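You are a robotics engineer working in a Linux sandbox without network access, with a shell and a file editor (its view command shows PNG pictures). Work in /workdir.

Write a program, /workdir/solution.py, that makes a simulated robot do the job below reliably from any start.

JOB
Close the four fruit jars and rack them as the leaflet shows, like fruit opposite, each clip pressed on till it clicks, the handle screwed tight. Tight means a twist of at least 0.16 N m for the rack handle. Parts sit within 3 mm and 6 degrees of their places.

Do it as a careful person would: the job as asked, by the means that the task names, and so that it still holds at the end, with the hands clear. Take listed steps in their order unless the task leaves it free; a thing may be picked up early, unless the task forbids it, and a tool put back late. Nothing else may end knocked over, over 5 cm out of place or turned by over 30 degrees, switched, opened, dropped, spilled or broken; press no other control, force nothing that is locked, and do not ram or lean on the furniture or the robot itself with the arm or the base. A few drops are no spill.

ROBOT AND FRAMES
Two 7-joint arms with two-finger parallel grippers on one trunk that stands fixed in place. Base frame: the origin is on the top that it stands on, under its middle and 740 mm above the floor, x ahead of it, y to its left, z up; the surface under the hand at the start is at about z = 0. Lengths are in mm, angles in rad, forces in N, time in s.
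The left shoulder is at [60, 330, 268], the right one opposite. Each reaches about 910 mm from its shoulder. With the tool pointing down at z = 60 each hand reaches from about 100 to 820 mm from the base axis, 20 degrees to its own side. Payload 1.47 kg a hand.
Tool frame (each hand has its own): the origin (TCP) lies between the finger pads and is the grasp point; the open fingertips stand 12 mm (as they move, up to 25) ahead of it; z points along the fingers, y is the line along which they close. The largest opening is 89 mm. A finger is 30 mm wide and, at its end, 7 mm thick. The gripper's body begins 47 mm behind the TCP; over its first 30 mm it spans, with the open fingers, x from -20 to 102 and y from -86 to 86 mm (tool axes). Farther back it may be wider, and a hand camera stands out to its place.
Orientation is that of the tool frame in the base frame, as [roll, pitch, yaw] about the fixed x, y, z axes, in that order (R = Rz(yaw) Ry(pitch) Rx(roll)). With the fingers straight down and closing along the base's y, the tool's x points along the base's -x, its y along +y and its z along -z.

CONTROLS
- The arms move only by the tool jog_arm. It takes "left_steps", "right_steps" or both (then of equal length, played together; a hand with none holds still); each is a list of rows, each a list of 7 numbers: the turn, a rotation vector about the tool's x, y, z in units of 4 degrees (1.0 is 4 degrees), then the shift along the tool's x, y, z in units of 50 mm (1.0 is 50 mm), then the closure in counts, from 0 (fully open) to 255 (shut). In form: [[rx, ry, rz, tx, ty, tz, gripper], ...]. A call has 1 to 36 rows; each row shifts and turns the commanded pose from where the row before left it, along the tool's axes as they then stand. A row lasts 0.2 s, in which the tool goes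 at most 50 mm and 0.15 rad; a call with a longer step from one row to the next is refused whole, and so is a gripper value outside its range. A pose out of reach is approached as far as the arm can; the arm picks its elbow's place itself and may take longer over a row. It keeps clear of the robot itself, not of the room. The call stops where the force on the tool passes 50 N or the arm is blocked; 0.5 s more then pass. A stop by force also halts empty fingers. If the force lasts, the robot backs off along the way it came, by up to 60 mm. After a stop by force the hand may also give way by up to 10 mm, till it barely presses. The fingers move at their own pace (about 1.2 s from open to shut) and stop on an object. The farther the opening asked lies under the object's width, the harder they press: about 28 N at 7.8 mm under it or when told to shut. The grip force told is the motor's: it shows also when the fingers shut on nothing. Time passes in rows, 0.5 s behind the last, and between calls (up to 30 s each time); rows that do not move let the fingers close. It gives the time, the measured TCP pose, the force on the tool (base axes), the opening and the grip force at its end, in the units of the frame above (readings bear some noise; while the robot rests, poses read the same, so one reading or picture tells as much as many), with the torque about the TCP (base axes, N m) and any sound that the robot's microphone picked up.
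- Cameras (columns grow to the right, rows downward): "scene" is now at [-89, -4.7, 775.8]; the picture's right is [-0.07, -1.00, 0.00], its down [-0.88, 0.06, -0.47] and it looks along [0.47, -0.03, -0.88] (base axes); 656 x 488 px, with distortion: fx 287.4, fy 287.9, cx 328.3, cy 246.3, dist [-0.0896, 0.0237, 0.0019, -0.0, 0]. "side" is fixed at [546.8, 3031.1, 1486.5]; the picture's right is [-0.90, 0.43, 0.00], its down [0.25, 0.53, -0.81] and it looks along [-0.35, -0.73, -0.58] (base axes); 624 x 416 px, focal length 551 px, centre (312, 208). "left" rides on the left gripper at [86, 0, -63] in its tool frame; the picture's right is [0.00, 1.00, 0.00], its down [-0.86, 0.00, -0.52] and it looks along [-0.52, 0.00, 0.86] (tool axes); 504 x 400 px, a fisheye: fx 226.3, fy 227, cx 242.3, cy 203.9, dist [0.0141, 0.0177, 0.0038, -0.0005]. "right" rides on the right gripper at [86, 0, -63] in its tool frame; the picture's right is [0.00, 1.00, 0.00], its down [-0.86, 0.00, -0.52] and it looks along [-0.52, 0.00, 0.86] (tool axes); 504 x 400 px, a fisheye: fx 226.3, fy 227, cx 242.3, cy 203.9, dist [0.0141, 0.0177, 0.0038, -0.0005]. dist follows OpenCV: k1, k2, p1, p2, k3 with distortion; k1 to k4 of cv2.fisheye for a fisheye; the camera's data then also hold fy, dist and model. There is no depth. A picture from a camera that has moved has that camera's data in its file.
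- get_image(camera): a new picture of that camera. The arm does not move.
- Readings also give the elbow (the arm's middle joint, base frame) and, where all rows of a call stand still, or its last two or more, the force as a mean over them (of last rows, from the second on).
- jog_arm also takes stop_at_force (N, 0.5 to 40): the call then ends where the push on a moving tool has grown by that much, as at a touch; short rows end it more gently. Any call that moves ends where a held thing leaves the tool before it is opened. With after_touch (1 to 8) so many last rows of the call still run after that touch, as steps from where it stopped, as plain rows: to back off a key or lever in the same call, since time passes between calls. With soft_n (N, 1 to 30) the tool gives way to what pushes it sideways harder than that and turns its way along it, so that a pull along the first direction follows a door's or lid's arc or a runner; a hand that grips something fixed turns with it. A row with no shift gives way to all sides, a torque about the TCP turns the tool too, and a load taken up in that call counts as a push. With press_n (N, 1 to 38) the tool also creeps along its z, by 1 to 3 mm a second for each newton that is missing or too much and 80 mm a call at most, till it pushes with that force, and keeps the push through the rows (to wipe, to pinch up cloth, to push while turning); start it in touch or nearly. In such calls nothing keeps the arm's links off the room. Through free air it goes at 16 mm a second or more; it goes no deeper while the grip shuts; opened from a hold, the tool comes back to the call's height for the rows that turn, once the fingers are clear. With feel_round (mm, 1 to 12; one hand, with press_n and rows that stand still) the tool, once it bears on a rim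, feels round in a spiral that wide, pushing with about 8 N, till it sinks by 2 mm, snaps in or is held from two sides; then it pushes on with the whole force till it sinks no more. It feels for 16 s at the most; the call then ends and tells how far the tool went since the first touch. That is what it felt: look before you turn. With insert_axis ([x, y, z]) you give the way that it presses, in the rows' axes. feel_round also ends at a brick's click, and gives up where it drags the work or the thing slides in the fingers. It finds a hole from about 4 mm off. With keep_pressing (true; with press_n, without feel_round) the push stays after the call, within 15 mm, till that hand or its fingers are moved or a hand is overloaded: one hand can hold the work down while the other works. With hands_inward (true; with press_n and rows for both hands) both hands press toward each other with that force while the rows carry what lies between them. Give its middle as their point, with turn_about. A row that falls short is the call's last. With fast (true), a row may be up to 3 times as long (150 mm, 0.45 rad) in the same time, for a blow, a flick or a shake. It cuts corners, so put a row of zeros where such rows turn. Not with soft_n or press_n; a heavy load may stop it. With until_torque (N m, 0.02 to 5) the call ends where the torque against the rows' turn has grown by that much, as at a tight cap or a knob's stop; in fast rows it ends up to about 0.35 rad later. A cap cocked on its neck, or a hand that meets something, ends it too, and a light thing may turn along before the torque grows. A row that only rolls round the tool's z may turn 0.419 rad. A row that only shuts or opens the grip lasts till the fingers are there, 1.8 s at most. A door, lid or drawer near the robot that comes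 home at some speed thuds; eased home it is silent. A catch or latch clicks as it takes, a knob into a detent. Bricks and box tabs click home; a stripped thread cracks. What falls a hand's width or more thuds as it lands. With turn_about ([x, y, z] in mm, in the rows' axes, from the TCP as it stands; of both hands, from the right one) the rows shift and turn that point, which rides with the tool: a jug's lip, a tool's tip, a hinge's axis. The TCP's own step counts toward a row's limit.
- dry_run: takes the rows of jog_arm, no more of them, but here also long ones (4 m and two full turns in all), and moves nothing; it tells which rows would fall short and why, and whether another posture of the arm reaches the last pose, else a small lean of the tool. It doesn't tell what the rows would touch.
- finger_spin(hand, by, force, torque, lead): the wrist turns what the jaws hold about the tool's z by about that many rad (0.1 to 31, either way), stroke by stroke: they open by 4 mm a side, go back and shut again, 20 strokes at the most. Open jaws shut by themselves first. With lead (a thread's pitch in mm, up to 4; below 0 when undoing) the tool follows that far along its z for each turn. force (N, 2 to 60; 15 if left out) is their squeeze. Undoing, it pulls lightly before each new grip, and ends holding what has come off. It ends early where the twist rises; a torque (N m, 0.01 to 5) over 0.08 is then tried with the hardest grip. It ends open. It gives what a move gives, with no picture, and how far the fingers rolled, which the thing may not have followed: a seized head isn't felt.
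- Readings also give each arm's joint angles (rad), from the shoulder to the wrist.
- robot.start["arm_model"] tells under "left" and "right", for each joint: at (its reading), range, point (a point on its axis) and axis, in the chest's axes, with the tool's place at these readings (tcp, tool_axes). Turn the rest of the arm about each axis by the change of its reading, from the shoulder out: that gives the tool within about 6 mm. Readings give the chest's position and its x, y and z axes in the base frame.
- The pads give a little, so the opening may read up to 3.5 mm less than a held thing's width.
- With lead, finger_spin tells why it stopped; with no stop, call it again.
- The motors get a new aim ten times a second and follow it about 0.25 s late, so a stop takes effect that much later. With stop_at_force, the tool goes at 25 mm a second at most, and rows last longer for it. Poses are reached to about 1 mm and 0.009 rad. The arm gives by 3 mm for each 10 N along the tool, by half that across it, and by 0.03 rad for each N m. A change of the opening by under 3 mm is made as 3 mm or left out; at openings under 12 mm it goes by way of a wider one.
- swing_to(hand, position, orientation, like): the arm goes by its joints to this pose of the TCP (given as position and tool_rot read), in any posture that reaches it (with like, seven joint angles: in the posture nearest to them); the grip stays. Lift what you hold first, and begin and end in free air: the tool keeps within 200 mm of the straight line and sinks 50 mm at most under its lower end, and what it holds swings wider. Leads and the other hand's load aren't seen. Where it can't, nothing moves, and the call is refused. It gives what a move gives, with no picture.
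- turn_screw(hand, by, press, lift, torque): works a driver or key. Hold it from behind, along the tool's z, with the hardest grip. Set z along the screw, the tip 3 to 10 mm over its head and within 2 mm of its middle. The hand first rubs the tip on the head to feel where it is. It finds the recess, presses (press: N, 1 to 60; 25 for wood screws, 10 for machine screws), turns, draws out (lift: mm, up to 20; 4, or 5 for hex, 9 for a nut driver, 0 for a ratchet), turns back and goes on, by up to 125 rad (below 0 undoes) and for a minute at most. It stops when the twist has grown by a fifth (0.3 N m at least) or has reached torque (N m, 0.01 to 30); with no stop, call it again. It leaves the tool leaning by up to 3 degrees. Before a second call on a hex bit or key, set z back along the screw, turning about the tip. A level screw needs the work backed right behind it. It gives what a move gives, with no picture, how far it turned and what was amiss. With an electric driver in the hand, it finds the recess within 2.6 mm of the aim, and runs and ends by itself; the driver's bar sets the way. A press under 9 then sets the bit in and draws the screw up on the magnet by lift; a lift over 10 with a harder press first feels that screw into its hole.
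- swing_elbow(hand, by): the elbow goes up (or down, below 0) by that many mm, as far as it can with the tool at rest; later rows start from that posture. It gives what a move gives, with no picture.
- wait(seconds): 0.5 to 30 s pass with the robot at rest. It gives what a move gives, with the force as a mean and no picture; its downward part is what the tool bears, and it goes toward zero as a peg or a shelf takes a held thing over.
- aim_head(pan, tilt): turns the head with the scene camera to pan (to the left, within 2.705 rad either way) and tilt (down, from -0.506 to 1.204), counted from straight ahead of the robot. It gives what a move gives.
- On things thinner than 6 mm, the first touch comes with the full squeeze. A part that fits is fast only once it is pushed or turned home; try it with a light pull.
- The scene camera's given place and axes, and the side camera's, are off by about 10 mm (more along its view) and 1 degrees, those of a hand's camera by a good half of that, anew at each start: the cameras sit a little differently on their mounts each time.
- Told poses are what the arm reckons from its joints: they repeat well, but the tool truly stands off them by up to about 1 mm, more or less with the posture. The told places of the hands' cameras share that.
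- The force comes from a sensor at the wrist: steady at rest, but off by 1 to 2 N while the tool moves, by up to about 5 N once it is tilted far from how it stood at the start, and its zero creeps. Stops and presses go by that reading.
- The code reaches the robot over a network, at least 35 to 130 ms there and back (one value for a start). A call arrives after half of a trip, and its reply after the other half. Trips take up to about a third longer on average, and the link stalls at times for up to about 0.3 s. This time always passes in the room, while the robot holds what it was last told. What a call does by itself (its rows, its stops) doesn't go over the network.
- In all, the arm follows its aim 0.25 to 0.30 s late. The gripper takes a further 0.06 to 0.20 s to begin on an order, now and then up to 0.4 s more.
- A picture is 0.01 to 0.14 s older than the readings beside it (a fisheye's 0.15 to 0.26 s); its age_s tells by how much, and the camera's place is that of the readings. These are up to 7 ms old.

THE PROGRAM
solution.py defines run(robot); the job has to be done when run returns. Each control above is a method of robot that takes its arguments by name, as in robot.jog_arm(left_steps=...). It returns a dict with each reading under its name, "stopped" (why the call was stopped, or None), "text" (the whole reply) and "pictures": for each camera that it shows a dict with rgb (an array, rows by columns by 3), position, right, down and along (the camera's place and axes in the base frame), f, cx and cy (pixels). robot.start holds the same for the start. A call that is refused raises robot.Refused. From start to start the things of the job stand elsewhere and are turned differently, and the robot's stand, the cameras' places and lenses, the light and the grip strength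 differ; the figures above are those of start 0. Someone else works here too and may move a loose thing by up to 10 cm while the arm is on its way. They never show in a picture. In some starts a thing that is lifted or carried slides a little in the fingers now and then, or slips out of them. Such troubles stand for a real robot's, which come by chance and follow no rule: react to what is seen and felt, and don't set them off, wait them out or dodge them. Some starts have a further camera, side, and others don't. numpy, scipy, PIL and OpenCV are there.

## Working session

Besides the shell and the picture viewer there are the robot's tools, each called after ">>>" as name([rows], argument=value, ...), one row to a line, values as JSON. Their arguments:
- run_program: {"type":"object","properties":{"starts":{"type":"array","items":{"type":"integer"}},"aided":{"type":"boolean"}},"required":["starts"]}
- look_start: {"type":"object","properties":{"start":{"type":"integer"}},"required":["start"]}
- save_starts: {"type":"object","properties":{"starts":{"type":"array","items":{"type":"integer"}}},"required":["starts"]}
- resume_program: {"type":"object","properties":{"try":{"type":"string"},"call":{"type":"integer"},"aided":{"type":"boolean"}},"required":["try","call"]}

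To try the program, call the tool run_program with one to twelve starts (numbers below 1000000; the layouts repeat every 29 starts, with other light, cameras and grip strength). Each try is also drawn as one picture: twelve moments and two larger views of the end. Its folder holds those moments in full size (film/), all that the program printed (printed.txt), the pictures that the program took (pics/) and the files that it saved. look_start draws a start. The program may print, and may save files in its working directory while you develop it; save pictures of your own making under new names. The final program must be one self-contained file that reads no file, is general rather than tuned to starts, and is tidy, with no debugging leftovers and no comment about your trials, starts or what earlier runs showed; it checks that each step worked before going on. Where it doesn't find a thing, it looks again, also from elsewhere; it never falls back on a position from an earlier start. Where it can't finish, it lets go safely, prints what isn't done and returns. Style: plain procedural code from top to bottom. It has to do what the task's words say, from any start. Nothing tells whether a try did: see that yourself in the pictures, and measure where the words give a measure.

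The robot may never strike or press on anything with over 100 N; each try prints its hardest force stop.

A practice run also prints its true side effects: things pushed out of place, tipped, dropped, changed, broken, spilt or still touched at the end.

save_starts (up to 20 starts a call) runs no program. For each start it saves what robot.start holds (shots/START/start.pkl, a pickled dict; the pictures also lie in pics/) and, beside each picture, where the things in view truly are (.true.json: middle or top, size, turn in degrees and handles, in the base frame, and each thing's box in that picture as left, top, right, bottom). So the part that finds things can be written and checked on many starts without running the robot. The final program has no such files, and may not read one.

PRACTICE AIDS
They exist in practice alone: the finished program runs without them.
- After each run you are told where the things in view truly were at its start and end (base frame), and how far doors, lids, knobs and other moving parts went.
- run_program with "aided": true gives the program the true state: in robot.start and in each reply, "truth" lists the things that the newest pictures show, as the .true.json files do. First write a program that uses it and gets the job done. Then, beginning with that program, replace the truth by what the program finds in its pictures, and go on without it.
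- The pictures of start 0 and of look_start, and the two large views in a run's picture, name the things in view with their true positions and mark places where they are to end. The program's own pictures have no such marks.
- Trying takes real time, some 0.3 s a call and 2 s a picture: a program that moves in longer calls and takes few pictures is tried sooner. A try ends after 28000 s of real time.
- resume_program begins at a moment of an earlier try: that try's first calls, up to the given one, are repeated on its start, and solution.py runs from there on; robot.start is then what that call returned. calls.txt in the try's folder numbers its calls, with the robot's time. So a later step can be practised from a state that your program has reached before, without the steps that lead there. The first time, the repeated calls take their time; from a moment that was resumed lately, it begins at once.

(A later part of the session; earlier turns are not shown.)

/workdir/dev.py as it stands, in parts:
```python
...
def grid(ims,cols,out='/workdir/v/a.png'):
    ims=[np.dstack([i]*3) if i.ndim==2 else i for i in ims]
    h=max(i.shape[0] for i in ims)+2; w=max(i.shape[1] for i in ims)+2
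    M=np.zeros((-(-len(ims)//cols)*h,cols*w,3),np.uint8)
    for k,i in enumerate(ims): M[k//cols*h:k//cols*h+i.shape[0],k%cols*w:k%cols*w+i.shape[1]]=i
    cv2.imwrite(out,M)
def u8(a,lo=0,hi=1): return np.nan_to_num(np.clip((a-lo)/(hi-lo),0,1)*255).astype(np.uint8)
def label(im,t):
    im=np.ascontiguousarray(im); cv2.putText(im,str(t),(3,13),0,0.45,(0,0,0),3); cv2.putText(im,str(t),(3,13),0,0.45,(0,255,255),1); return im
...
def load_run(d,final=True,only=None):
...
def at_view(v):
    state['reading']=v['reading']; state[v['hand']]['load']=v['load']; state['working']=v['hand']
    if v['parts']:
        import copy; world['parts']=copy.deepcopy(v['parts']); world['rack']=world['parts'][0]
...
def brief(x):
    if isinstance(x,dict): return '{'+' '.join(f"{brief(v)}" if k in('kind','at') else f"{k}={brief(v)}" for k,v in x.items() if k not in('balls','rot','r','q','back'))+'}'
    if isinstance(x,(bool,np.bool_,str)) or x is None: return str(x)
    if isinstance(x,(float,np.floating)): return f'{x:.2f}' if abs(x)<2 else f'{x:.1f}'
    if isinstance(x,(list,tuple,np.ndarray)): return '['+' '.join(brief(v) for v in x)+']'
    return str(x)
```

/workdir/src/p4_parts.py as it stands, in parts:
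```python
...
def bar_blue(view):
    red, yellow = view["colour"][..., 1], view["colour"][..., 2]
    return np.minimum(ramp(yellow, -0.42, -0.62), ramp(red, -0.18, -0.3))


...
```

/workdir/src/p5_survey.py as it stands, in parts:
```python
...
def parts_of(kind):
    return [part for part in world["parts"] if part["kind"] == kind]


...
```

```bash
cd /workdir && cat src/p2_camera.py src/p3_room.py; cat dev.py log.py
```

```text
# ---------------------------------------------------------------- cameras

def camera_pose(view, offset=None):
    """Where the camera of a view truly was, given how it sits on its mount."""
    offset = state[view["hand"]]["mount"] if offset is None else offset
    return view["place"] + view["axes"] @ offset[:3], view["axes"] @ Rotation.from_rotvec(offset[3:]).as_matrix()


def project(view, points, offset=None):
    """The pixels at which a fisheye view shows these points."""
    eye, axes = camera_pose(view, offset)
    local = (points - eye) @ axes
    across = np.hypot(local[..., 0], local[..., 1]) + 1e-9
    angle = np.arctan2(across, local[..., 2])
    radius = angle * np.polyval([*view["dist"][::-1], 1], np.minimum(angle, 1.4) ** 2)
    return local[..., :2] * (radius / across)[..., None] * view["focal"] + view["centre"]


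def pixel_rays(view):
    """For each pixel of a view, the direction it looks in, in the camera's axes."""
    rows, columns = view["rgb"].shape[:2]
    flat = (np.dstack(np.meshgrid(np.arange(columns), np.arange(rows))) - view["centre"]) / view["focal"]
    radius = np.linalg.norm(flat, axis=-1) + 1e-9
    angle = radius
    for _ in range(6):
        angle = radius / np.polyval([*view["dist"][::-1], 1], angle ** 2)
    return np.dstack([flat * (np.sin(angle) / radius)[..., None], np.cos(angle)]).astype(np.float32)


def covered(view, centres, radii):
    """The pixels of a view that these balls cover."""
    eye, axes = camera_pose(view)
    local = (centres - eye) @ axes
    distance = np.linalg.norm(local, axis=1)
    outside = distance > radii + 5
    limit = np.sqrt(1 - (radii[outside] / distance[outside]) ** 2).astype(np.float32)
    rays = state[view["hand"]]["rays"][::2, ::2]
    mask = (rays @ unit(local[outside]).T.astype(np.float32) > limit).any(-1)
    return cv2.resize(mask.astype(np.uint8), view["rgb"].shape[1::-1], interpolation=cv2.INTER_NEAREST) > 0


def make_view(hand, picture):
    """A hand camera's picture as brightness and two hues, blank where the robot itself is in it."""
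    axes = Rotation.from_matrix(np.array([picture[key] for key in ("right", "down", "along")]).T).as_matrix()
    p, r = pose(hand)
    view = {"hand": hand, "rgb": picture["rgb"], "place": p + r @ CAMERA_AT, "axes": axes, "pose": (p, r),
            "focal": np.array([picture["f"], picture["fy"]]), "centre": np.array([picture["cx"], picture["cy"]]),
            "dist": np.array(picture["dist"])}
    if "rays" not in state[hand]:
        state[hand]["rays"] = pixel_rays(view)
    red, green, blue = np.log(picture["rgb"].astype(np.float32) + 6).transpose(2, 0, 1)
    view["colour"] = np.dstack([(red + green + blue) / 3, red - green, green - blue])
    hidden = covered(view, *robot_balls(hand)) | (state[hand]["rays"][..., 2] < LENS_EDGE)
    view["colour"][hidden] = np.nan
    if "wood" not in state[hand]:
        state[hand]["wood"] = wood_colour(view)
    view["colour"] -= state[hand]["wood"]
    fringe = cv2.dilate(hidden.astype(np.uint8), np.ones((25, 25))) > 0
    black = cv2.morphologyEx((view["colour"][..., 0] < -1.0).astype(np.uint8), cv2.MORPH_OPEN, np.ones((3, 3)))
    black &= (np.abs(cv2.blur(red - blue, (5, 5))) < 0.3) & fringe
    if not state[hand]["mount"].any():
        view["colour"][cv2.dilate(black, np.ones((5, 5))) > 0] = np.nan
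    return view


def robot_balls(looking):
    """Both arms, their bases and the mast as balls that cover them in the looking hand's view."""
    parts = [MAST, [(60, y, z, 68) for y in (-330, 330) for z in (10, 70, 130, 190)]]
    for hand in HANDS:
        links, radii, p, r = arm_balls(hand, joints(hand))
        balls = hand_balls(reading(hand, "grip_width"))
        if hand == looking:
            p, r = (part[None] for part in pose(hand))
            balls = finger_cover(reading(hand, "grip_width"))
        else:
            balls[:, 3] += 12
        parts += [np.c_[links[0], radii + 6][:12 if hand == looking else None],
                  np.c_[place_balls(balls, p, r)[0][0], balls[:, 3]]]
    balls = np.concatenate(parts)
    return balls[:, :3], balls[:, 3]


def finger_cover(width):
    """Balls in the tool frame that hide the hand's own fingers and body from its camera."""
    tip, y = tip_reach(width), width / 2
    balls = [(0, side, -70, 36) for side in (-40, -20, 0, 20, 40)]
    for s in (-1, 1):
        balls += [(x, s * (y + 4 + back / 12), tip - back, 5.5 + back / 12)
                  for x in (-12, -6, 0, 6, 12) for back in range(3, 40, 5)]
        balls += [(x, s * (y + 12), tip - 48, 15) for x in (-8, 8)]
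        balls += [(x, s * (y * (1 - k / 6) + 12 + 14 * k), tip - 48 - 9 * k, 15) for x in (-8, 8) for k in (1, 2, 3)]
    return np.array(balls, float)


def wood_colour(view):
    """The commonest colour of the bench in front of the robot, which other colours are told against."""
    colours = sample(view, bench_grid((50, 550), (-480, 400), 5)).reshape(-1, 3)
    colours = colours[np.isfinite(colours[:, 0])]
    middle = np.median(colours[colours[:, 2] > np.median(colours[:, 2]) - 0.05], 0)
    for _ in range(5):
        middle = np.median(colours[np.abs(colours - middle)[:, 1:].max(1) < 0.1], 0)
    return middle


def take_view(hand):
    return make_view(hand, command("get_image", camera=hand)["pictures"][hand])


def sample(view, points, image=None):
    """What a view (or an image made from it) shows at these points; NaN where it shows nothing."""
    image = view["colour"] if image is None else image
    pixels = project(view, points).reshape(-1, 2).astype(np.float32)
    padded = np.resize(pixels, (len(pixels) // 1000 + 1, 1000, 2))
    values = cv2.remap(image, padded, None, cv2.INTER_LINEAR, borderValue=(np.nan,) * 4)
    return values.reshape(-1, *image.shape[2:])[:len(pixels)].reshape(points.shape[:-1] + image.shape[2:])


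def bench_grid(xs, ys, step, z=0.0):
    x, y = np.meshgrid(np.arange(*xs, step), np.arange(*ys, step), indexing="ij")
    return np.dstack([x, y, np.full(x.shape, float(z))])


def ramp(values, zero, one):
    return np.clip((values - zero) / (one - zero), 0, 1)


def mean_seen(values, axis=-1, least=0.4):
    """The mean of what is not NaN; it fades where less than that share was seen."""
    seen = np.isfinite(values)
    return np.where(seen, values, 0).sum(axis) / np.maximum(seen.sum(axis), least * values.shape[axis])


def best_fit(score, start, reach, step, rounds=3):
    """The parameters near start that score highest, and their score: a wide grid, then finer ones."""
    best, reach, step = np.array(start, float), np.array(reach, float), np.array(step, float)
    for _ in range(rounds + 1):
        ranges = [np.arange(-(a // b), a // b + 1) * b for a, b in zip(reach, step)]
        tries = best + np.stack(np.meshgrid(*ranges, indexing="ij"), -1).reshape(-1, len(best))
        scores = np.concatenate([score(part) for part in np.array_split(tries, len(tries) // 1500 + 1)])
        best = tries[scores.argmax()]
        reach, step = np.where(reach > 0, step * 0.81, 0), step * 0.4
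    return best, float(scores.max())


def laid_out(points, poses):
    """A thing's points (x, y, z) for each of the poses (x, y, yaw in degrees)."""
    cos, sin = (f(np.radians(poses[:, 2:3])) for f in (np.cos, np.sin))
    x = poses[:, :1] + cos * points[:, 0] - sin * points[:, 1]
    y = poses[:, 1:2] + sin * points[:, 0] + cos * points[:, 1]
    return np.stack([x, y, np.broadcast_to(points[:, 2], x.shape)], -1)


def circle(radius, z, count=48):
    angles = np.arange(count) * 2 * np.pi / count
    return np.c_[radius * np.cos(angles), radius * np.sin(angles), np.full(count, float(z))]


# ---------------------------------------------------------------- the room

def find_edge(views, outward, offsets, stretch):
    """The straight line where the wood ends, going outward: its normal, its offset and its clearness."""
    offsets, found = np.arange(*offsets, 3.0), []
    for angle in np.arange(-6, 6.1, 1.0):
        normal = heading(outward + angle)
        points = offsets[:, None, None] * normal + np.arange(*stretch, 8.0)[:, None] * np.cross(UP, normal)
        steps = []
        for view in views:
            colour = sample(view, points)
            wood = colour[..., 2] + 0.2 * np.minimum(colour[..., 0], 0.1)
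            steps.append(np.clip(wood[:-4] - wood[4:], -0.1, 0.2) * (colour[:-4, :, 2] > -0.15))
        steps = np.concatenate(steps, 1)
        score = ndimage.gaussian_filter1d(np.nansum(steps, 1) / (np.isfinite(steps).sum(1) + 25), 1)
        found.append((normal, offsets[score.argmax() + 2], score.max()))
    return max(found, key=lambda edge: edge[2])


def find_leaflets(views, normal, foot, start):
    """The stretches along the line of their feet, from start on, that the leaflets take up."""
    along = np.arange(start, 1000, 5.0)
    points = (foot + np.arange(6, 16, 3))[:, None, None] * normal + along[:, None] * np.cross(UP, normal)
    paper = np.concatenate([sample(view, points)[..., 2] for view in views])
    paper = np.where(np.isfinite(paper).any(0), mean_seen(np.where(np.isnan(paper), np.nan, paper < -0.17), 0, 1e-3), 1)
    labels, count = ndimage.label(ndimage.binary_closing(paper > 0.5, np.ones(8)))
    spans = [along[labels == k + 1] for k in range(count)]
    return [(span[0] - 3, span[-1] + 3) for span in spans if len(span) > 36]


def map_room(views):
    """Put the walls and the leaflets, which lean back on their stands, into the world."""
    side, edge, clear = find_edge(views, -90, (400, 950), (0, 700))
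    if clear < 0.04:
        side, edge = heading(-90), 60 - min(pose("right")[0][1], -400)
    ahead, foot, clear = find_edge(views, 0, (420, 680), (-edge + 200, 500))
    world["solids"] = [np.array([[*-side, -edge - WALL_GAP]]), np.array([[*-ahead, -foot - STAND_DEPTH]])]
    world["bench"] = {"side": side, "edge": edge, "ahead": ahead, "foot": foot, "leaflets": []}
    left = np.cross(UP, ahead)
    face = UP * np.sin(LEAFLET_LEAN) - ahead * np.cos(LEAFLET_LEAN)
    for low, high in find_leaflets(views, ahead, foot, -edge) if clear > 0.04 else []:
        world["bench"]["leaflets"].append((low, high))
        world["solids"].append(np.array([[*face, face @ ahead * (foot - 2)], [*left, high], [*-left, -low],
                                         [*UP, LEAFLET_TOP]]))


def on_bench(points, margin=0.0):
    """Whether these points lie over the open part of the bench, by that margin."""
    bench = world["bench"]
    depth, along = points @ bench["ahead"], points @ np.cross(UP, bench["ahead"])
    inside = (points @ bench["side"] < bench["edge"] - margin) & (depth < bench["foot"] + STAND_DEPTH - margin)
    inside &= points[..., 0] > -60 + margin
    for low, high in bench["leaflets"]:
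        inside &= (depth < bench["foot"] - margin) | (along < low - margin) | (along > high + margin)
    return inside


def blank_leaflets(view):
    """Blank out the leaflets in a view, for their drawings look like the parts."""
    eye, axes = camera_pose(view)
    rays = state[view["hand"]]["rays"][::2, ::2] @ axes.T.astype(np.float32)
    back = world["solids"][1] * -1
    for planes in world["solids"][2:]:
        planes = np.concatenate([planes, back, [(*-UP, 0)]])
        speed = rays @ planes[:, :3].T
        when = (planes[:, 3] - planes[:, :3] @ eye) / (speed + 1e-9)
        inside = np.where(speed < 0, when, 0).max(-1) < np.where(speed > 0, when, 1e9).min(-1)
        view["colour"][np.kron(inside, np.ones((2, 2), bool))[:view["rgb"].shape[0], :view["rgb"].shape[1]]] = np.nan
    return view


def mosaic(views, image_of, grid):
    """The mean of a feature over the views, at the points of a grid."""
    return mean_seen(np.array([sample(view, grid, image_of(view)) for view in views]), 0, 1e-3)


def peaks(score, grid, least, spacing):
    """The grid points at which the score peaks, with their scores, highest first."""
    size = int(spacing / (grid[1, 0, 0] - grid[0, 0, 0])) * 2 + 1
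    found = np.argwhere((score == ndimage.maximum_filter(score, size)) & (score > least))
    return sorted(((grid[i, j], float(score[i, j])) for i, j in found), key=lambda peak: -peak[1])


def disc_mean(image, step, inner, outer):
    """For each cell of an image, the mean over a ring with these radii about it."""
    reach = np.arange(-(outer // step), outer // step + 1) * step
    radius = np.hypot(*np.meshgrid(reach, reach))
    kernel = ((radius >= inner) & (radius <= outer)).astype(np.float32)
    return cv2.filter2D(image.astype(np.float32), -1, kernel / kernel.sum(), borderType=cv2.BORDER_CONSTANT)


# ---------------------------------------------------------------- the rack

def greyness(view):
    red, yellow = view["colour"][..., 1], view["colour"][..., 2]
    return np.minimum(ramp(yellow, -0.05, -0.25), np.minimum(ramp(red, 0.05, -0.05), ramp(red, -0.36, -0.28)))


def hole_darkness(view):
    light = view["colour"][..., 0]
    filled = np.nan_to_num(light, nan=-3)
    around = cv2.morphologyEx(cv2.GaussianBlur(filled, (0, 0), 1), cv2.MORPH_CLOSE, np.ones((15, 15)))
    return 1 - np.exp(np.minimum(light - around, 0))


def spot_rack(views):
    """Where the rack's grey plate roughly is, or None."""
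    grid = bench_grid((0, 750), (-850, 650), 5, 6)
    grey = mosaic(views, greyness, grid) * on_bench(grid)
    found = peaks(disc_mean(grey, 5, 0, 95) - disc_mean(grey, 5, 105, 125), grid, 0.3, 100)
    return found[0][0] if found else None


def hole_score(view, holes):
    """A function that tells how well these holes in the rack's sockets fit a view for rows of (x, y, yaw)."""
    dark = hole_darkness(view)
    rims = np.concatenate([holes + step for step in circle(6.5, 0, 4) @ turn(UP, 45)])
    return lambda poses: (mean_seen(sample(view, laid_out(holes, poses), dark))
                          - mean_seen(sample(view, laid_out(rims, poses), dark)))


def fit_holes(view, start, reach):
    """The empty rack's pose (x, y, yaw) in one view, and how well it fits."""
    return best_fit(hole_score(view, HOLES), start, reach, (2.5, 2.5, 2.5), 2)


def sockets():
    rack = world["rack"]
    return rack["at"] + SOCKETS @ turn(UP, rack["yaw"]).T


def hole_pixels(view, rack):
    """Which of the rack's holes a view shows clearly, and at which pixels."""
    dark, numbers, pixels = hole_darkness(view), [], []
    patch = bench_grid((-6, 6.1), (-6, 6.1), 0.5)
    patch = patch[np.linalg.norm(patch, axis=-1) <= 6]
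    for number, hole in enumerate(laid_out(HOLES, rack[None])[0]):
        for _ in range(3):
            values = sample(view, hole + patch, dark)
            weights = np.clip(values / (values.max() + 1e-6) - 0.35, 0, 0.35)
            if not (values.max() > 0.25 and 0.12 < (weights > 0.15).mean() < 0.55):
                break
            step = weights @ patch / weights.sum()
            hole = hole + step
        else:
            if np.linalg.norm(step) < 0.25:
                numbers.append(number)
                pixels.append(project(view, hole))
    return numbers, np.array(pixels).reshape(-1, 2)


def fit_mount(views, rack):
    """From several views of the empty rack: how the camera sits, the rack's pose, and the misfit."""
    hand, seen = views[0]["hand"], []
    for view in views:
        rough, score = fit_holes(view, rack, (20, 20, 8))
        if score > 0.1:
            seen.append((view, *hole_pixels(view, rough)))
    seen = [(view, numbers, pixels) for view, numbers, pixels in seen if len(numbers) >= 6]
    if len(seen) < 3:
        raise Trouble("the rack's holes don't show")

    def misfit(x):
        holes = laid_out(HOLES, x[None, 6:])[0]
        errors = [(project(view, holes[numbers], x[:6]) - pixels).ravel() for view, numbers, pixels in seen]
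        return np.concatenate(errors + [x[:6] / [20, 20, 20, 0.03, 0.03, 0.03]])

    result = least_squares(misfit, np.r_[state[hand]["mount"], rack], loss="cauchy", f_scale=0.5, x_scale="jac")
    return result.x[:6], result.x[6:], float(np.median(np.abs(result.fun)))
# offline harness: exec(open('dev.py').read())
import glob,pickle,json,time,os,sys
for _f in sorted(glob.glob('/workdir/src/p*.py')): exec(compile(open(_f).read(),_f,'exec'))
def begin_off(st):
    state.clear(); world.clear(); state.update(robot=None,reading=st)
    for h in HANDS:
        state[h]=dict(arm=load_arm(st,h),load=None,opening=88.8,mount=np.zeros(6),rest=joints(h)); state[h]['aim']=pose(h)
def truth(s):
    T={}
    for f in glob.glob(f'/workdir/shots/{s%29}/pics/*.true.json'):
        for t in json.load(open(f))['things']: T[(t['name'],tuple(t['centre']))]=t
    return list(T.values())
def start_of(s): return pickle.load(open(f'/workdir/shots/{s}/start.pkl','rb'))
def grid(ims,cols,out='/workdir/v/a.png'):
    ims=[np.dstack([i]*3) if i.ndim==2 else i for i in ims]
    h=max(i.shape[0] for i in ims)+2; w=max(i.shape[1] for i in ims)+2
    M=np.zeros((-(-len(ims)//cols)*h,cols*w,3),np.uint8)
    for k,i in enumerate(ims): M[k//cols*h:k//cols*h+i.shape[0],k%cols*w:k%cols*w+i.shape[1]]=i
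    cv2.imwrite(out,M)
def u8(a,lo=0,hi=1): return np.nan_to_num(np.clip((a-lo)/(hi-lo),0,1)*255).astype(np.uint8)
def label(im,t):
    im=np.ascontiguousarray(im); cv2.putText(im,str(t),(3,13),0,0.45,(0,0,0),3); cv2.putText(im,str(t),(3,13),0,0.45,(0,255,255),1); return im
def top(a): return np.ascontiguousarray(a[::-1,::-1])
def load_log(d): return pickle.load(open(f'/workdir/runs/{d}/log.pkl','rb'))
def load_run(d,final=True,only=None):
    L=load_log(d); st=L['start']
    if 'arm_model' not in st: st={**st,'arm_model':start_of(0)['arm_model']}
    begin_off(st); V=[]
    for h in HANDS:
        if 'arms' in L: state[h]['arm']=L['arms'][h]
        if L.get('wood',{}).get(h) is not None: state[h]['wood']=L['wood'][h]
    for n,e in enumerate(L['log']):
        if only and not only(n,e): continue
        state['reading']=e['reading']
        for h in HANDS: state[h]['mount']=L['mounts'][h] if final else e['mount']
        v=make_view(e['hand'],e['picture']); v.update(n=n,**{k:e.get(k) for k in('tag','reading','truth','load','parts','call')}); V.append(v)
    world.update(L['world']); return V
def at_view(v):
    state['reading']=v['reading']; state[v['hand']]['load']=v['load']; state['working']=v['hand']
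    if v['parts']:
        import copy; world['parts']=copy.deepcopy(v['parts']); world['rack']=world['parts'][0]
NAMES={'cherry':'cherry jar','plum':'yellow plum jar','lid':'glass lid','ring':'rubber ring','clip':'spring clip','rack':'preserving rack'}
def nearest(T,kind,p): 
    return min((t for t in T if t['name']==NAMES[kind]),key=lambda t:np.linalg.norm(np.array(t['centre'])-p))
def tool_of(rd,h): return np.array(rd[h+'_position']),Rotation.from_euler('xyz',rd[h+'_tool_rot']).as_matrix()
def rgbf(v):
    im=v['rgb'][:,:,::-1].astype(np.float32); im[np.isnan(v['colour'][...,0])]=np.nan; return im
def over(v,curves,cen,half=50,sc=4,gain=1.3,img=None):
    u=np.round(project(v,np.array(cen,float))).astype(int); x0,y0=u-half
    M=np.float32([[sc,0,-x0*sc+sc/2-.5],[0,sc,-y0*sc+sc/2-.5]])
    src=v['rgb'][:,:,::-1].copy() if img is None else np.dstack([img]*3)
    im=cv2.warpAffine(src,M,(int(2*half*sc),int(2*half*sc)),flags=cv2.INTER_CUBIC)
    im=np.clip(im*float(gain),0,255).astype(np.uint8)
    cols=[(0,255,255),(255,255,0),(255,0,255),(0,255,0),(0,0,255),(255,100,0)]
    for k,C in enumerate(curves):
        for q in project(v,np.array(C,float)).reshape(-1,2)@M[:,:2].T+M[:,2]: cv2.circle(im,tuple(np.round(q*4).astype(int)),4,cols[k%6],-1,cv2.LINE_AA,2)
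    return im
def brief(x):
    if isinstance(x,dict): return '{'+' '.join(f"{brief(v)}" if k in('kind','at') else f"{k}={brief(v)}" for k,v in x.items() if k not in('balls','rot','r','q','back'))+'}'
    if isinstance(x,(bool,np.bool_,str)) or x is None: return str(x)
    if isinstance(x,(float,np.floating)): return f'{x:.2f}' if abs(x)<2 else f'{x:.1f}'
    if isinstance(x,(list,tuple,np.ndarray)): return '['+' '.join(brief(v) for v in x)+']'
    return str(x)


# ================= dev only
import pickle as _pk, time as _tm, inspect as _in, os as _os, copy as _cp
_LOG=[]; _CALLS=[]; _CK=[]
def _tag(): return '/'.join([f.function for f in _in.stack()[2:14] if f.function not in('w','run','<module>','persist','assemble','_run_code','run_path','_run_module_code','_run_module_as_main')][::-1])
_mk=make_view
def make_view(hand,picture):
    v=_mk(hand,picture); v['n']=len(_LOG)
    _LOG.append(dict(hand=hand,picture=picture,reading={k:x for k,x in state['reading'].items() if k not in('pictures','text','truth')},mount=state[hand]['mount'].copy(),
        tag=_tag(),truth=state.get('truth'),load=_cp.deepcopy(state[hand]['load']),parts=_cp.deepcopy(world.get('parts')),call=len(_CALLS)))
    return v
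_cmd=command
def command(name,**a):
    r=_cmd(name,**a)
    if 'truth' in r: state['truth']=r['truth']
    h=state['working']
    _CALLS.append(dict(name=name,tag=_tag(),hand=h,reading={k:x for k,x in r.items() if k not in('pictures','text','truth')},truth=r.get('truth'),load=_cp.deepcopy(state[h]['load']) if h else None))
    if r.get('heard') or (r.get('stopped') and 'changed by as much' not in r['stopped']): print('   !',r.get('time'),_CALLS[-1]['tag'],r.get('heard'),(r.get('stopped') or '')[:110],file=_OUT)
    return r
def _b(x): return str(x).replace("'",'').replace('kind: ','').replace('at: ','').replace(',','').replace('score: ','s').replace('standing: ','')
def _r(x):
    if isinstance(x,dict): return {k:_r(v) for k,v in x.items() if k in('kind','at','yaw','standing','score','cost','gap','opening','size')}
    if isinstance(x,np.ndarray): return np.round(x,1).tolist()
    if isinstance(x,(float,np.floating)): return round(float(x),2)
    if isinstance(x,(list,tuple)): return [_r(v) for v in x[:3]]
    return x
def _wrap(name,text):
    f=globals()[name]
    def w(*a,**k):
        t=_tm.process_time()
        try: out=f(*a,**k)
        except (Trouble,Missing) as e: print(f"{state['reading']['time']:.0f}",name,'TROUBLE',e,file=_OUT); raise
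        print(f"{state['reading']['time']:.0f} v{len(_LOG)}",name,_b(text(a,out)),f'[{_tm.process_time()-t:.1f}s]',file=_OUT,flush=True); return out
    globals()[name]=w
_OUT=open('trace.txt','w')
_wrap('see_again',lambda a,o:(_r(a[1]),'->',_r(o)))
_wrap('plan_pick',lambda a,o:(a[0]['kind'],a[2],o and (o[0],_r(o[1][0]),'tilt',round(np.degrees(np.arccos(-o[1][0]['r'][2,2]))))))
_wrap('see_rack',lambda a,o:(o,_r(world['rack'])))
_wrap('touch_down',lambda a,o:(_r(a[1]),'high',_r(o)))
_wrap('fit_board',lambda a,o:_r(o))
_wrap('check_seat',lambda a,o:'')
_wrap('search_near',lambda a,o:(_r(a[1]),[_r(p) for p in parts_of(a[0])]))
_wrap('make_room',lambda a,o:_r(a[0]))
_wrap('spin',lambda a,o:(_r(a[1]),o,'Mz',reading(a[0],'moment')[2],'z',_r(pose(a[0])[0][2]),'F',reading(a[0],'force')))
_wrap('pick',lambda a,o:(_r(state[a[0]]['load']),reading(a[0],'grip_width')))
_wrap('calibrate',lambda a,o:(a[0],len(o),np.round(state[a[0]]['mount'],3).tolist(),_r(world['rack'])))
_wrap('take_stock',lambda a,o:[_r(p) for p in world['parts']])
_wrap('note_clips',lambda a,o:[_r(p) for p in parts_of('clip')])
_wrap('press_home',lambda a,o:(max(c['reading'][a[0]+'_force'][2] for c in _CALLS[-3:]),_r(pose(a[0])[0])))
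_wrap('screw_down',lambda a,o:(_r(o),reading(a[0],'moment')))
_ps=persist
def persist(step,*a):
    _CK.append(_pk.dumps(dict(time=state['reading']['time'],step=(step.__name__,a),state={k:({j:y for j,y in x.items() if j!='rays'} if k in HANDS else x) for k,x in state.items() if k not in('robot','reading','truth')},world={k:x for k,x in world.items() if k!='clutter'})))
    print(f"== ck{len(_CK)-1} {state['reading']['time']}",step.__name__,a,file=_OUT,flush=True)
    def traced(*b):
        try: return step(*b)
        except (Trouble,Missing) as e: print(f"{state['reading']['time']:.0f} RETRY",e,file=_OUT,flush=True); raise
    return _ps(traced,*a)
_run=run
def run(robot):
    t=_tm.time()
    try:
        if robot.start['time']>1:
            d,k=open('/workdir/resume.txt').read().split(); c=_pk.loads(_pk.load(open(f'/workdir/runs/{d}/log.pkl','rb'))['ck'][int(k)])
            state.update(c['state'],robot=robot,reading=robot.start); world.update(c['world']); clear_clutter([]); finish() if 'finish' in globals() else (assemble(),persist(stand_down))
        else: _run(robot)
    finally:
        print('real',round(_tm.time()-t),'cpu',round(_tm.process_time()),file=_OUT,flush=True)
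        _pk.dump(dict(start={k:x for k,x in robot.start.items() if k!='pictures'},log=_LOG,calls=_CALLS,ck=_CK,mounts={h:state[h]['mount'] for h in HANDS},arms={h:state[h]['arm'] for h in HANDS},wood={h:state[h].get('wood') for h in HANDS},world=world),open('log.pkl','wb'))
```

```bash
cd /workdir && ls runs | tail -12; ls runs/031_start0; python3 ev.py 031_start0 031_start1 031_start2 031_start3 031_start4 031_start6 2>&1 | cut -c1-200 | head -60
```

```text
027_start0
028_start0
029_start0
029_start14
029_start5
030_start5
031_start0
031_start1
031_start2
031_start3
031_start4
031_start6
calls.txt
film
film.png
log.pkl
pics
printed.txt
solution.py
trace.txt
# 031_start0
  902s d/add_clip/<genexpr>/touch_down/feel clip slid [-1. -1. 42.] tilt 0 w 14.8 z 114
# 031_start1
  402s _round/bring_to_rack/carry_to/travel ring slid [-0. -0. -0.] tilt 17 w 10.5 z 146
  403s _round/bring_to_rack/carry_to/travel ring slid [ 0.  0. -0.] tilt 0 w 10.5 z 211
  436s _round/bring_to_rack/carry_to/travel ring slid [ 0.  0. -0.] tilt 15 w 10.8 z 129
  437s _round/bring_to_rack/carry_to/travel ring slid [ 0. -1.  0.] tilt 0 w 10.8 z 187
  621s traced/add_clip/set_down/let_go/grip MOVED spring clip [181  40  31]->[185  19   8] yaw -352.0 tilt 90 tcp [180  23  31]
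  1017s d/add_clip/<genexpr>/touch_down/feel clip slid [-0.  0. 41.] tilt 0 w 14.7 z 115
  1020s traced/add_clip/press_home clip slid [74. 99.  1.] tilt 0 w 14.7 z 114
  1022s traced/add_clip/press_home clip slid [-75. -99.   1.] tilt 0 w 14.7 z 113
# 031_start2
  159s recover/grip MOVED cherry jar [154  44 119]->[341  60  28] yaw 39.0 tilt 86 tcp [310 -13 153]
# 031_start3

# 031_start4

# 031_start6
  762s recover MOVED spring clip [298 141   8]->[258 113   8] yaw -1.0 tilt 90 tcp [337 164  99]
  959s traced/add_clip/<genexpr>/touch_down clip slid [ 1. -0. -3.] tilt 1 w 14.8 z 198
  980s traced/add_clip/press_home clip slid [-1.  0.  3.] tilt 0 w 15.1 z 113
  994s recover MOVED rubber ring [332   9  70]->[334   8 155] yaw 1.0 tilt 1 tcp [333   8 198]
  994s recover MOVED yellow plum jar [332   8  43]->[334   8 128] yaw 0.0 tilt 1 tcp [333   8 198]
  997s recover/set_down/carry_to/travel MOVED rubber ring [334   8 155]->[301 140  96] yaw 6.0 tilt 1 tcp [299 139 139]
  997s recover/set_down/carry_to/travel MOVED yellow plum jar [334   8 128]->[300 139  69] yaw 6.0 tilt 1 tcp [299 139 139]
  1002s recover/set_down/touch_down/settle MOVED rubber ring [301 140  96]->[301 140  62] yaw 0.0 tilt 1 tcp [300 139 105]
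  1002s recover/set_down/touch_down/settle MOVED yellow plum jar [300 139  69]->[300 139  35] yaw 0.0 tilt 1 tcp [300 139 105]
  1003s recover MOVED rubber ring [301 140  62]->[301 141  96] yaw 0.0 tilt 1 tcp [299 140 139]
  1003s recover MOVED yellow plum jar [300 139  35]->[300 140  69] yaw 0.0 tilt 1 tcp [299 140 139]
  1008s recover/set_down/touch_down/settle MOVED rubber ring [301 140  96]->[301 140  62] yaw 0.0 tilt 1 tcp [300 139 105]
  1008s recover/set_down/touch_down/settle MOVED yellow plum jar [300 139  69]->[301 140  35] yaw 0.0 tilt 1 tcp [300 139 105]
  1009s traced/stand_down/traced/recover MOVED rubber ring [301 140  62]->[301 140  96] yaw 0.0 tilt 1 tcp [300 139 138]
```

View /workdir/runs/031_start0/film.png

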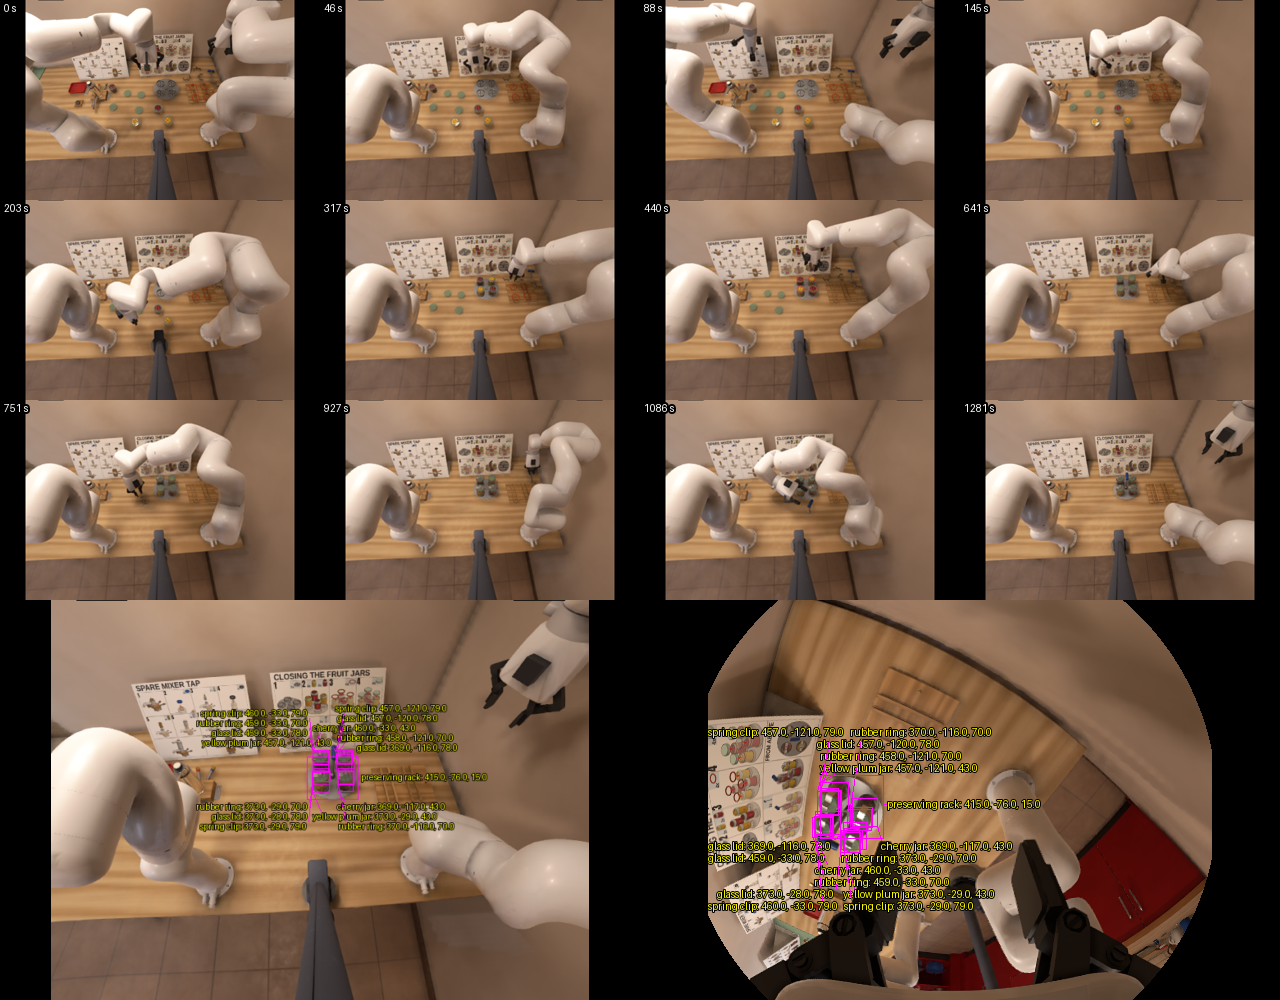

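```bash
cd /workdir && cat runs/031_start0/printed.txt | tail -30 | cut -c1-300; grep -n "add_handle" -A14 runs/031_start1/trace.txt | cut -c1-260 | head -40
```

```text
160:== ck17 1025.9 add_handle ()
161-1026 v107 plan_pick (handle True (right {size: 10 opening: 22 cost: 5.1} tilt 57)) [0.9s]
162-1036 v108 see_again ({handle [305.7 -446.8 16.4] yaw: 57.16 np.False_ s0.74} -> None) [0.0s]
163-1036 pick TROUBLE the handle isn't where it was
164-1036 RETRY the handle isn't where it was
165-1056 v111 search_near ([305.7 -446.8 16.4] [{handle [306.9 -446.5 14.4] yaw: 54.82 np.False_ s0.86}]) [1.6s]
166-1056 v111 plan_pick (handle True (right {size: 10 opening: 22 cost: 6.83} tilt 35)) [1.0s]
167-1061 v112 see_again ({handle [306.9 -446.5 14.4] yaw: 54.82 np.False_ s0.86} -> {handle [306.9 -446.5 14.4] yaw: 54.82 np.False_ s0.86}) [0.0s]
168-1073 v113 pick ({handle size: 10 opening: 22 [87.0 0.5 44.0]} 9.9) [0.3s]
169-1089 v113 touch_down ([160.0 -40.0 0.0] high -0.85) [0.0s]
170-1094 v113 plan_pick (handle True (right {size: 18.4 opening: 44 cost: 1.99} tilt 0)) [0.1s]
171-1100 v114 see_again ({handle [159.8 -39.3 134.6] yaw: 0.11 np.True_} -> None) [0.0s]
172-1100 pick TROUBLE the handle isn't where it was
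173-1100 RETRY the handle isn't where it was
174-1113 v117 search_near ([159.8 -39.3 134.6] [{handle [158.8 -43.6 134.6] yaw: -179.18 np.True_ s1.0}]) [1.3s]
```

```bash
cd /workdir && grep -n "add_handle" -A60 runs/031_start1/trace.txt | sed -n 15,50p | cut -c1-200; cat > t20.py <<'E'
exec(open('dev.py').read())
V=load_run('031_start1',only=lambda n,e:n in(107,111,113,117,121))
ims=[]
for v in V:
    at_view(v); h=parts_of('handle'); print(v['n'],v['tag'],brief(h))
    ims.append(label(v['rgb'][:,:,::-1].copy(),v['n']))
    ims.append(u8(bar_blue(v)))
grid(ims[:8],4)
E
python3 t20.py
```

```text
174-1113 v117 search_near ([159.8 -39.3 134.6] [{handle [158.8 -43.6 134.6] yaw: -179.18 np.True_ s1.0}]) [1.3s]
175-1113 v117 plan_pick (handle True (right {size: 18.4 opening: 44 cost: 2.04} tilt 0)) [0.1s]
176-1119 v118 see_again ({handle [158.8 -43.6 134.6] yaw: -179.18 np.True_ s1.0} -> None) [0.0s]
177-1119 pick TROUBLE the handle isn't where it was
178-1119 RETRY the handle isn't where it was
179-1134 v121 search_near ([158.8 -43.6 134.6] [{handle [158.9 -43.5 134.6] yaw: -179.44 np.True_ s1.0}]) [1.4s]
180-1134 v121 plan_pick (handle True (right {size: 18.4 opening: 44 cost: 2.03} tilt 0)) [0.1s]
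181-1141 v122 see_again ({handle [158.9 -43.5 134.6] yaw: -179.44 np.True_ s1.0} -> None) [0.0s]
182-1141 pick TROUBLE the handle isn't where it was
183-1141 RETRY the handle isn't where it was
184-1156 v125 search_near ([158.9 -43.5 134.6] [{handle [159.1 -43.6 134.6] yaw: -178.93 np.True_ s1.0}]) [1.4s]
185-1156 v125 plan_pick (handle True (right {size: 18.4 opening: 44 cost: 2.03} tilt 0)) [0.1s]
186-1162 v126 see_again ({handle [159.1 -43.6 134.6] yaw: -178.93 np.True_ s1.0} -> None) [0.0s]
187-1162 pick TROUBLE the handle isn't where it was
188-1162 RETRY the handle isn't where it was
189-1178 v129 search_near ([159.1 -43.6 134.6] [{handle [158.8 -43.6 134.6] yaw: -179.26 np.True_ s1.0}]) [1.5s]
190-1178 v129 plan_pick (handle True (right {size: 18.4 opening: 44 cost: 2.04} tilt 0)) [0.1s]
191-1184 v130 see_again ({handle [158.8 -43.6 134.6] yaw: -179.26 np.True_ s1.0} -> None) [0.0s]
192-1184 pick TROUBLE the handle isn't where it was
193-1184 RETRY the handle isn't where it was
194-1197 v133 search_near ([158.8 -43.6 134.6] [{handle [159.3 -43.6 134.6] yaw: -179.51 np.True_ s1.0}]) [1.4s]
195-1197 v133 plan_pick (handle True (right {size: 18.4 opening: 44 cost: 2.03} tilt 0)) [0.1s]
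196-1203 v134 see_again ({handle [159.3 -43.6 134.6] yaw: -179.51 np.True_ s1.0} -> None) [0.0s]
197-1203 pick TROUBLE the handle isn't where it was
198-1203 RETRY the handle isn't where it was
199-1218 v137 search_near ([159.3 -43.6 134.6] [{handle [159.0 -43.5 134.6] yaw: -178.72 np.True_ s1.0}]) [1.2s]
200-1218 v137 plan_pick (handle True (right {size: 18.4 opening: 44 cost: 2.03} tilt 0)) [0.1s]
201-1224 v138 see_again ({handle [159.0 -43.5 134.6] yaw: -178.72 np.True_ s1.0} -> None) [0.0s]
202-1224 pick TROUBLE the handle isn't where it was
203-1224 RETRY the handle isn't where it was
204-1238 v141 search_near ([159.0 -43.5 134.6] [{handle [159.2 -43.7 134.6] yaw: -179.52 np.True_ s1.0}]) [1.4s]
205-1238 v141 plan_pick (handle True (right {size: 18.4 opening: 44 cost: 2.03} tilt 0)) [0.1s]
206-1244 v142 see_again ({handle [159.2 -43.7 134.6] yaw: -179.52 np.True_ s1.0} -> None) [0.0s]
207-1244 pick TROUBLE the handle isn't where it was
208-1244 RETRY the handle isn't where it was
209-== ck18 1243.6 stand_down ()
107 traced/add_handle/start_handle/fetch/pick/aim_at/take_view [{handle [305.7 -446.8 16.4] yaw=57.2 standing=False score=0.74 stem=[-0.81 0.58 0.11] tries=1}]
111 traced/add_handle/start_handle/fetch/pick/aim_at/take_view [{handle [306.9 -446.5 14.4] yaw=54.8 standing=False score=0.86 stem=[-0.82 0.56 0.07] tries=1}]
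113 traced/add_handle/start_handle/fetch/pick/aim_at/take_view [{handle [159.8 -39.3 134.6] yaw=0.11 standing=True stem=[-0.00 -0.00 -1.00] tries=1}]
117 traced/add_handle/start_handle/fetch/pick/aim_at/take_view [{handle [158.8 -43.6 134.6] yaw=-179.2 standing=True score=1.00 stem=[-0.00 -0.00 -1.00] tries=1}]
121 traced/add_handle/start_handle/fetch/pick/aim_at/take_view [{handle [158.9 -43.5 134.6] yaw=-179.4 standing=True score=1.00 stem=[-0.00 -0.00 -1.00] tries=1}]
```

View /workdir/v/a.png

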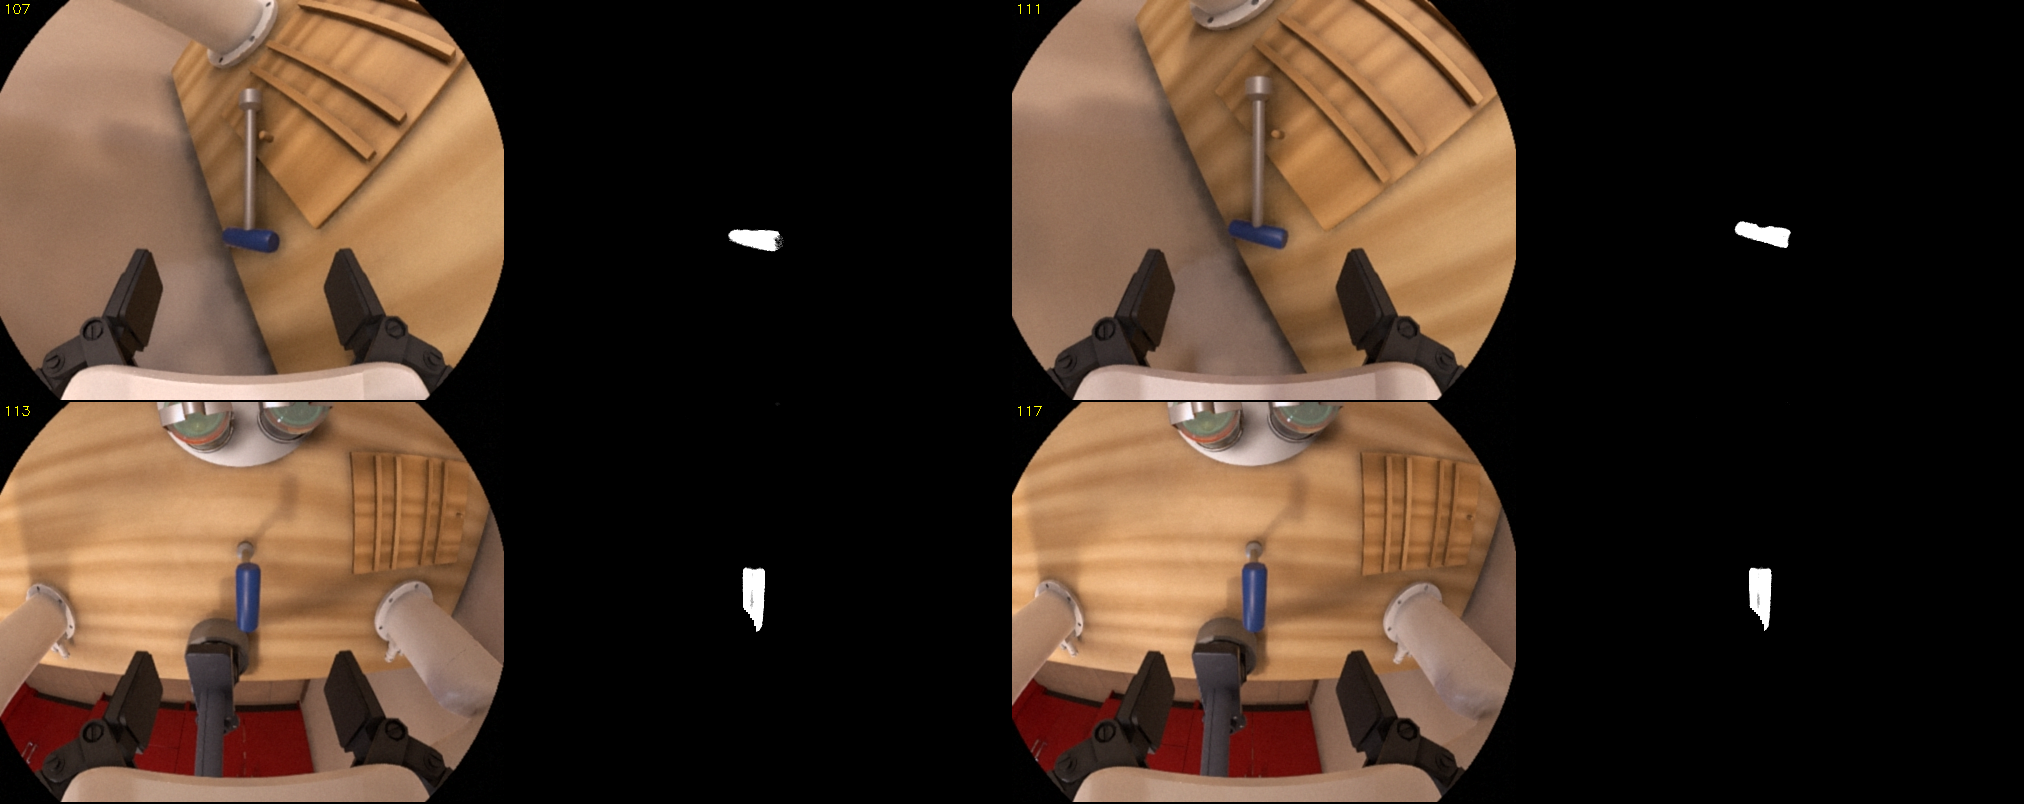

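```bash
cd /workdir && grep -n "RETRY" runs/031_start3/trace.txt | head -3; sed -n 1,32p runs/031_start3/trace.txt | cut -c1-330
```

```text
34:281 RETRY the plum has slipped out of the fingers
66:473 RETRY the plum can't be brought to its place
81:547 RETRY the plum has slipped out of the fingers
== ck0 0.0 survey ()
55 v15 calibrate (right 5 [5.61 -4.667 3.339 -0.002 0.017 0.008] {rack [292.3 -285.5 0.0] yaw: 4.12}) [0.9s]
87 v20 calibrate (left 5 [2.804 -2.236 -1.624 0.0 -0.018 0.003] {rack [291.1 -285.6 0.0] yaw: 3.63}) [1.6s]
87 v20 fit_board {board [355.9 -522.0 0.0] yaw: 0.09} [0.1s]
87 v20 take_stock [{rack [291.1 -285.6 0.0] yaw: 3.63} {cherry [351.5 -127.0 0.0] s0.52} {cherry [183.7 -83.4 0.0] s0.51} {plum [489.6 -219.3 0.0] s0.77} {plum [335.1 -19.9 0.0] s0.64} {lid [250.2 58.8 0.0] s0.8} {lid [444.0 71.9 0.0] s0.78} {lid [446.2 -44.6 0.0] s0.77} {lid [150.6 57.3 0.0] s0.77} {ring [400.8 -481.0 14.7] s0.
140 v32 note_clips [{clip [141.7 -456.6 0.0] yaw: 274.92 False s0.57} {clip [495.9 -541.8 0.0] yaw: 20.14 False s0.53} {clip [469.1 -343.9 0.0] yaw: 149.71 False s0.42} {clip [647.7 -689.0 0.0] yaw: 252.72 False s0.41}] [4.6s]
== ck1 139.7 add_round ('cherry', 0)
140 v32 plan_pick (cherry True (right {size: 56.8 opening: 76 cost: 2.16} tilt 0)) [0.5s]
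147 v33 see_again ({cherry [183.7 -83.4 0.0] s0.51} -> {cherry [184.6 -83.4 0.0] s0.71}) [0.0s]
160 v34 pick ({cherry size: 56.8 opening: 76 [-0.4 -0.4 56.1]} 57.6) [0.2s]
162 v35 see_rack (True {rack [291.2 -285.7 0.0] yaw: 3.34}) [0.0s]
173 v35 touch_down ([332.5 -239.2 8.0] high 0.0) [0.0s]
176 v36 check_seat  [0.1s]
== ck2 176.5 add_round ('plum', 1)
176 v36 plan_pick (plum True None) [1.4s]
176 v36 plan_pick (plum False (right {size: 56.8 opening: 76 cost: 1.75} tilt 0)) [0.6s]
181 v37 see_again ({plum [335.1 -19.9 0.0] s0.64} -> {plum [335.6 -18.5 0.0] s0.73}) [0.0s]
194 v38 pick ({plum size: 56.8 opening: 76 [0.0 0.1 56.1]} 56.8) [0.2s]
204 v38 touch_down ([220.0 -100.0 0.0] high 0.0) [0.0s]
207 v38 plan_pick (plum True None) [1.2s]
207 v38 plan_pick (plum False (right {size: 56.8 opening: 76 cost: 2.44} tilt 0)) [0.5s]
211 v39 see_again ({plum [220.1 -99.2 0.0] yaw: -0.0 np.True_} -> {plum [220.2 -99.9 0.0] s0.72}) [0.0s]
222 v40 pick ({plum size: 56.8 opening: 76 [-0.1 -0.4 55.9]} 56.8) [0.2s]
232 v40 touch_down ([220.0 -100.0 0.0] high 0.3) [0.0s]
236 v40 plan_pick (plum True None) [1.3s]
236 v40 plan_pick (plum False (right {size: 56.8 opening: 76 cost: 2.46} tilt 0)) [0.6s]
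240 v41 see_again ({plum [219.3 -100.6 0.0] yaw: -0.11 np.True_} -> {plum [220.0 -100.3 0.0] s0.72}) [0.0s]
252 v42 pick ({plum size: 56.8 opening: 76 [0.2 -0.1 56.1]} 56.8) [0.2s]
261 v42 touch_down ([220.0 -100.0 0.0] high 0.1) [0.0s]
265 v42 plan_pick (plum True None) [1.4s]
265 v42 plan_pick (plum False (right {size: 56.8 opening: 76 cost: 2.44} tilt 0)) [0.6s]
269 v43 see_again ({plum [219.7 -99.7 0.0] yaw: -0.11 np.True_} -> {plum [220.3 -99.6 0.0] s0.71}) [0.0s]
```

```bash
cd /workdir && grep -n "take_stock" runs/031_start4/trace.txt | cut -c1-1200; grep -n "RETRY" -B8 runs/031_start4/trace.txt | head -24 | cut -c1-220
```

```text
5:98 v18 take_stock [{rack [353.9 -206.6 0.0] yaw: 5.06} {cherry [150.7 -208.9 0.0] s0.71} {cherry [167.1 20.1 0.0] s0.68} {plum [137.5 237.5 0.0] s0.64} {plum [291.8 -24.5 0.0] s0.54} {lid [387.1 65.1 0.0] s0.79} {lid [371.0 178.0 0.0] s0.78} {lid [442.9 -27.1 0.0] s0.76} {lid [278.4 198.1 0.0] s0.76} {ring [327.6 -384.6 14.1] s0.75} {ring [324.2 -474.7 14.3] s0.72} {ring [237.4 -381.4 14.1] s0.7} {ring [234.5 -471.5 14.8] s0.69} {handle [169.0 -376.5 7.0] yaw: -170.47 np.False_ s0.42} {board [282.1 -424.9 0.0] yaw: -2.02}] [4.4s]
64-410 v56 check_seat  [0.0s]
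65-== ck8 410.5 add_round ('ring', 3)
66-410 v56 plan_pick (ring True None) [0.2s]
67-410 v56 plan_pick (ring False None) [0.1s]
68-410 v56 plan_pick (ring False None) [0.2s]
69-410 v56 plan_pick (ring False None) [0.1s]
70-410 v56 plan_pick (ring False None) [0.2s]
71-410 make_room TROUBLE no hand can take the ring
72:410 RETRY no hand can take the ring
73-410 v56 plan_pick (ring True None) [0.1s]
74-410 v56 plan_pick (ring False None) [0.1s]
75-410 v56 plan_pick (ring False None) [0.2s]
76-410 v56 plan_pick (ring False None) [0.2s]
77-410 v56 plan_pick (ring False None) [0.2s]
78-410 make_room TROUBLE no hand can take the ring
79:410 RETRY no hand can take the ring
80-410 v56 plan_pick (ring True None) [0.2s]
81-410 v56 plan_pick (ring False None) [0.2s]
82-410 v56 plan_pick (ring False None) [0.2s]
83-410 v56 plan_pick (ring False None) [0.2s]
84-410 v56 plan_pick (ring False None) [0.2s]
85-410 make_room TROUBLE no hand can take the ring
86:410 RETRY no hand can take the ring
87-410 v56 plan_pick (ring True None) [0.2s]
```

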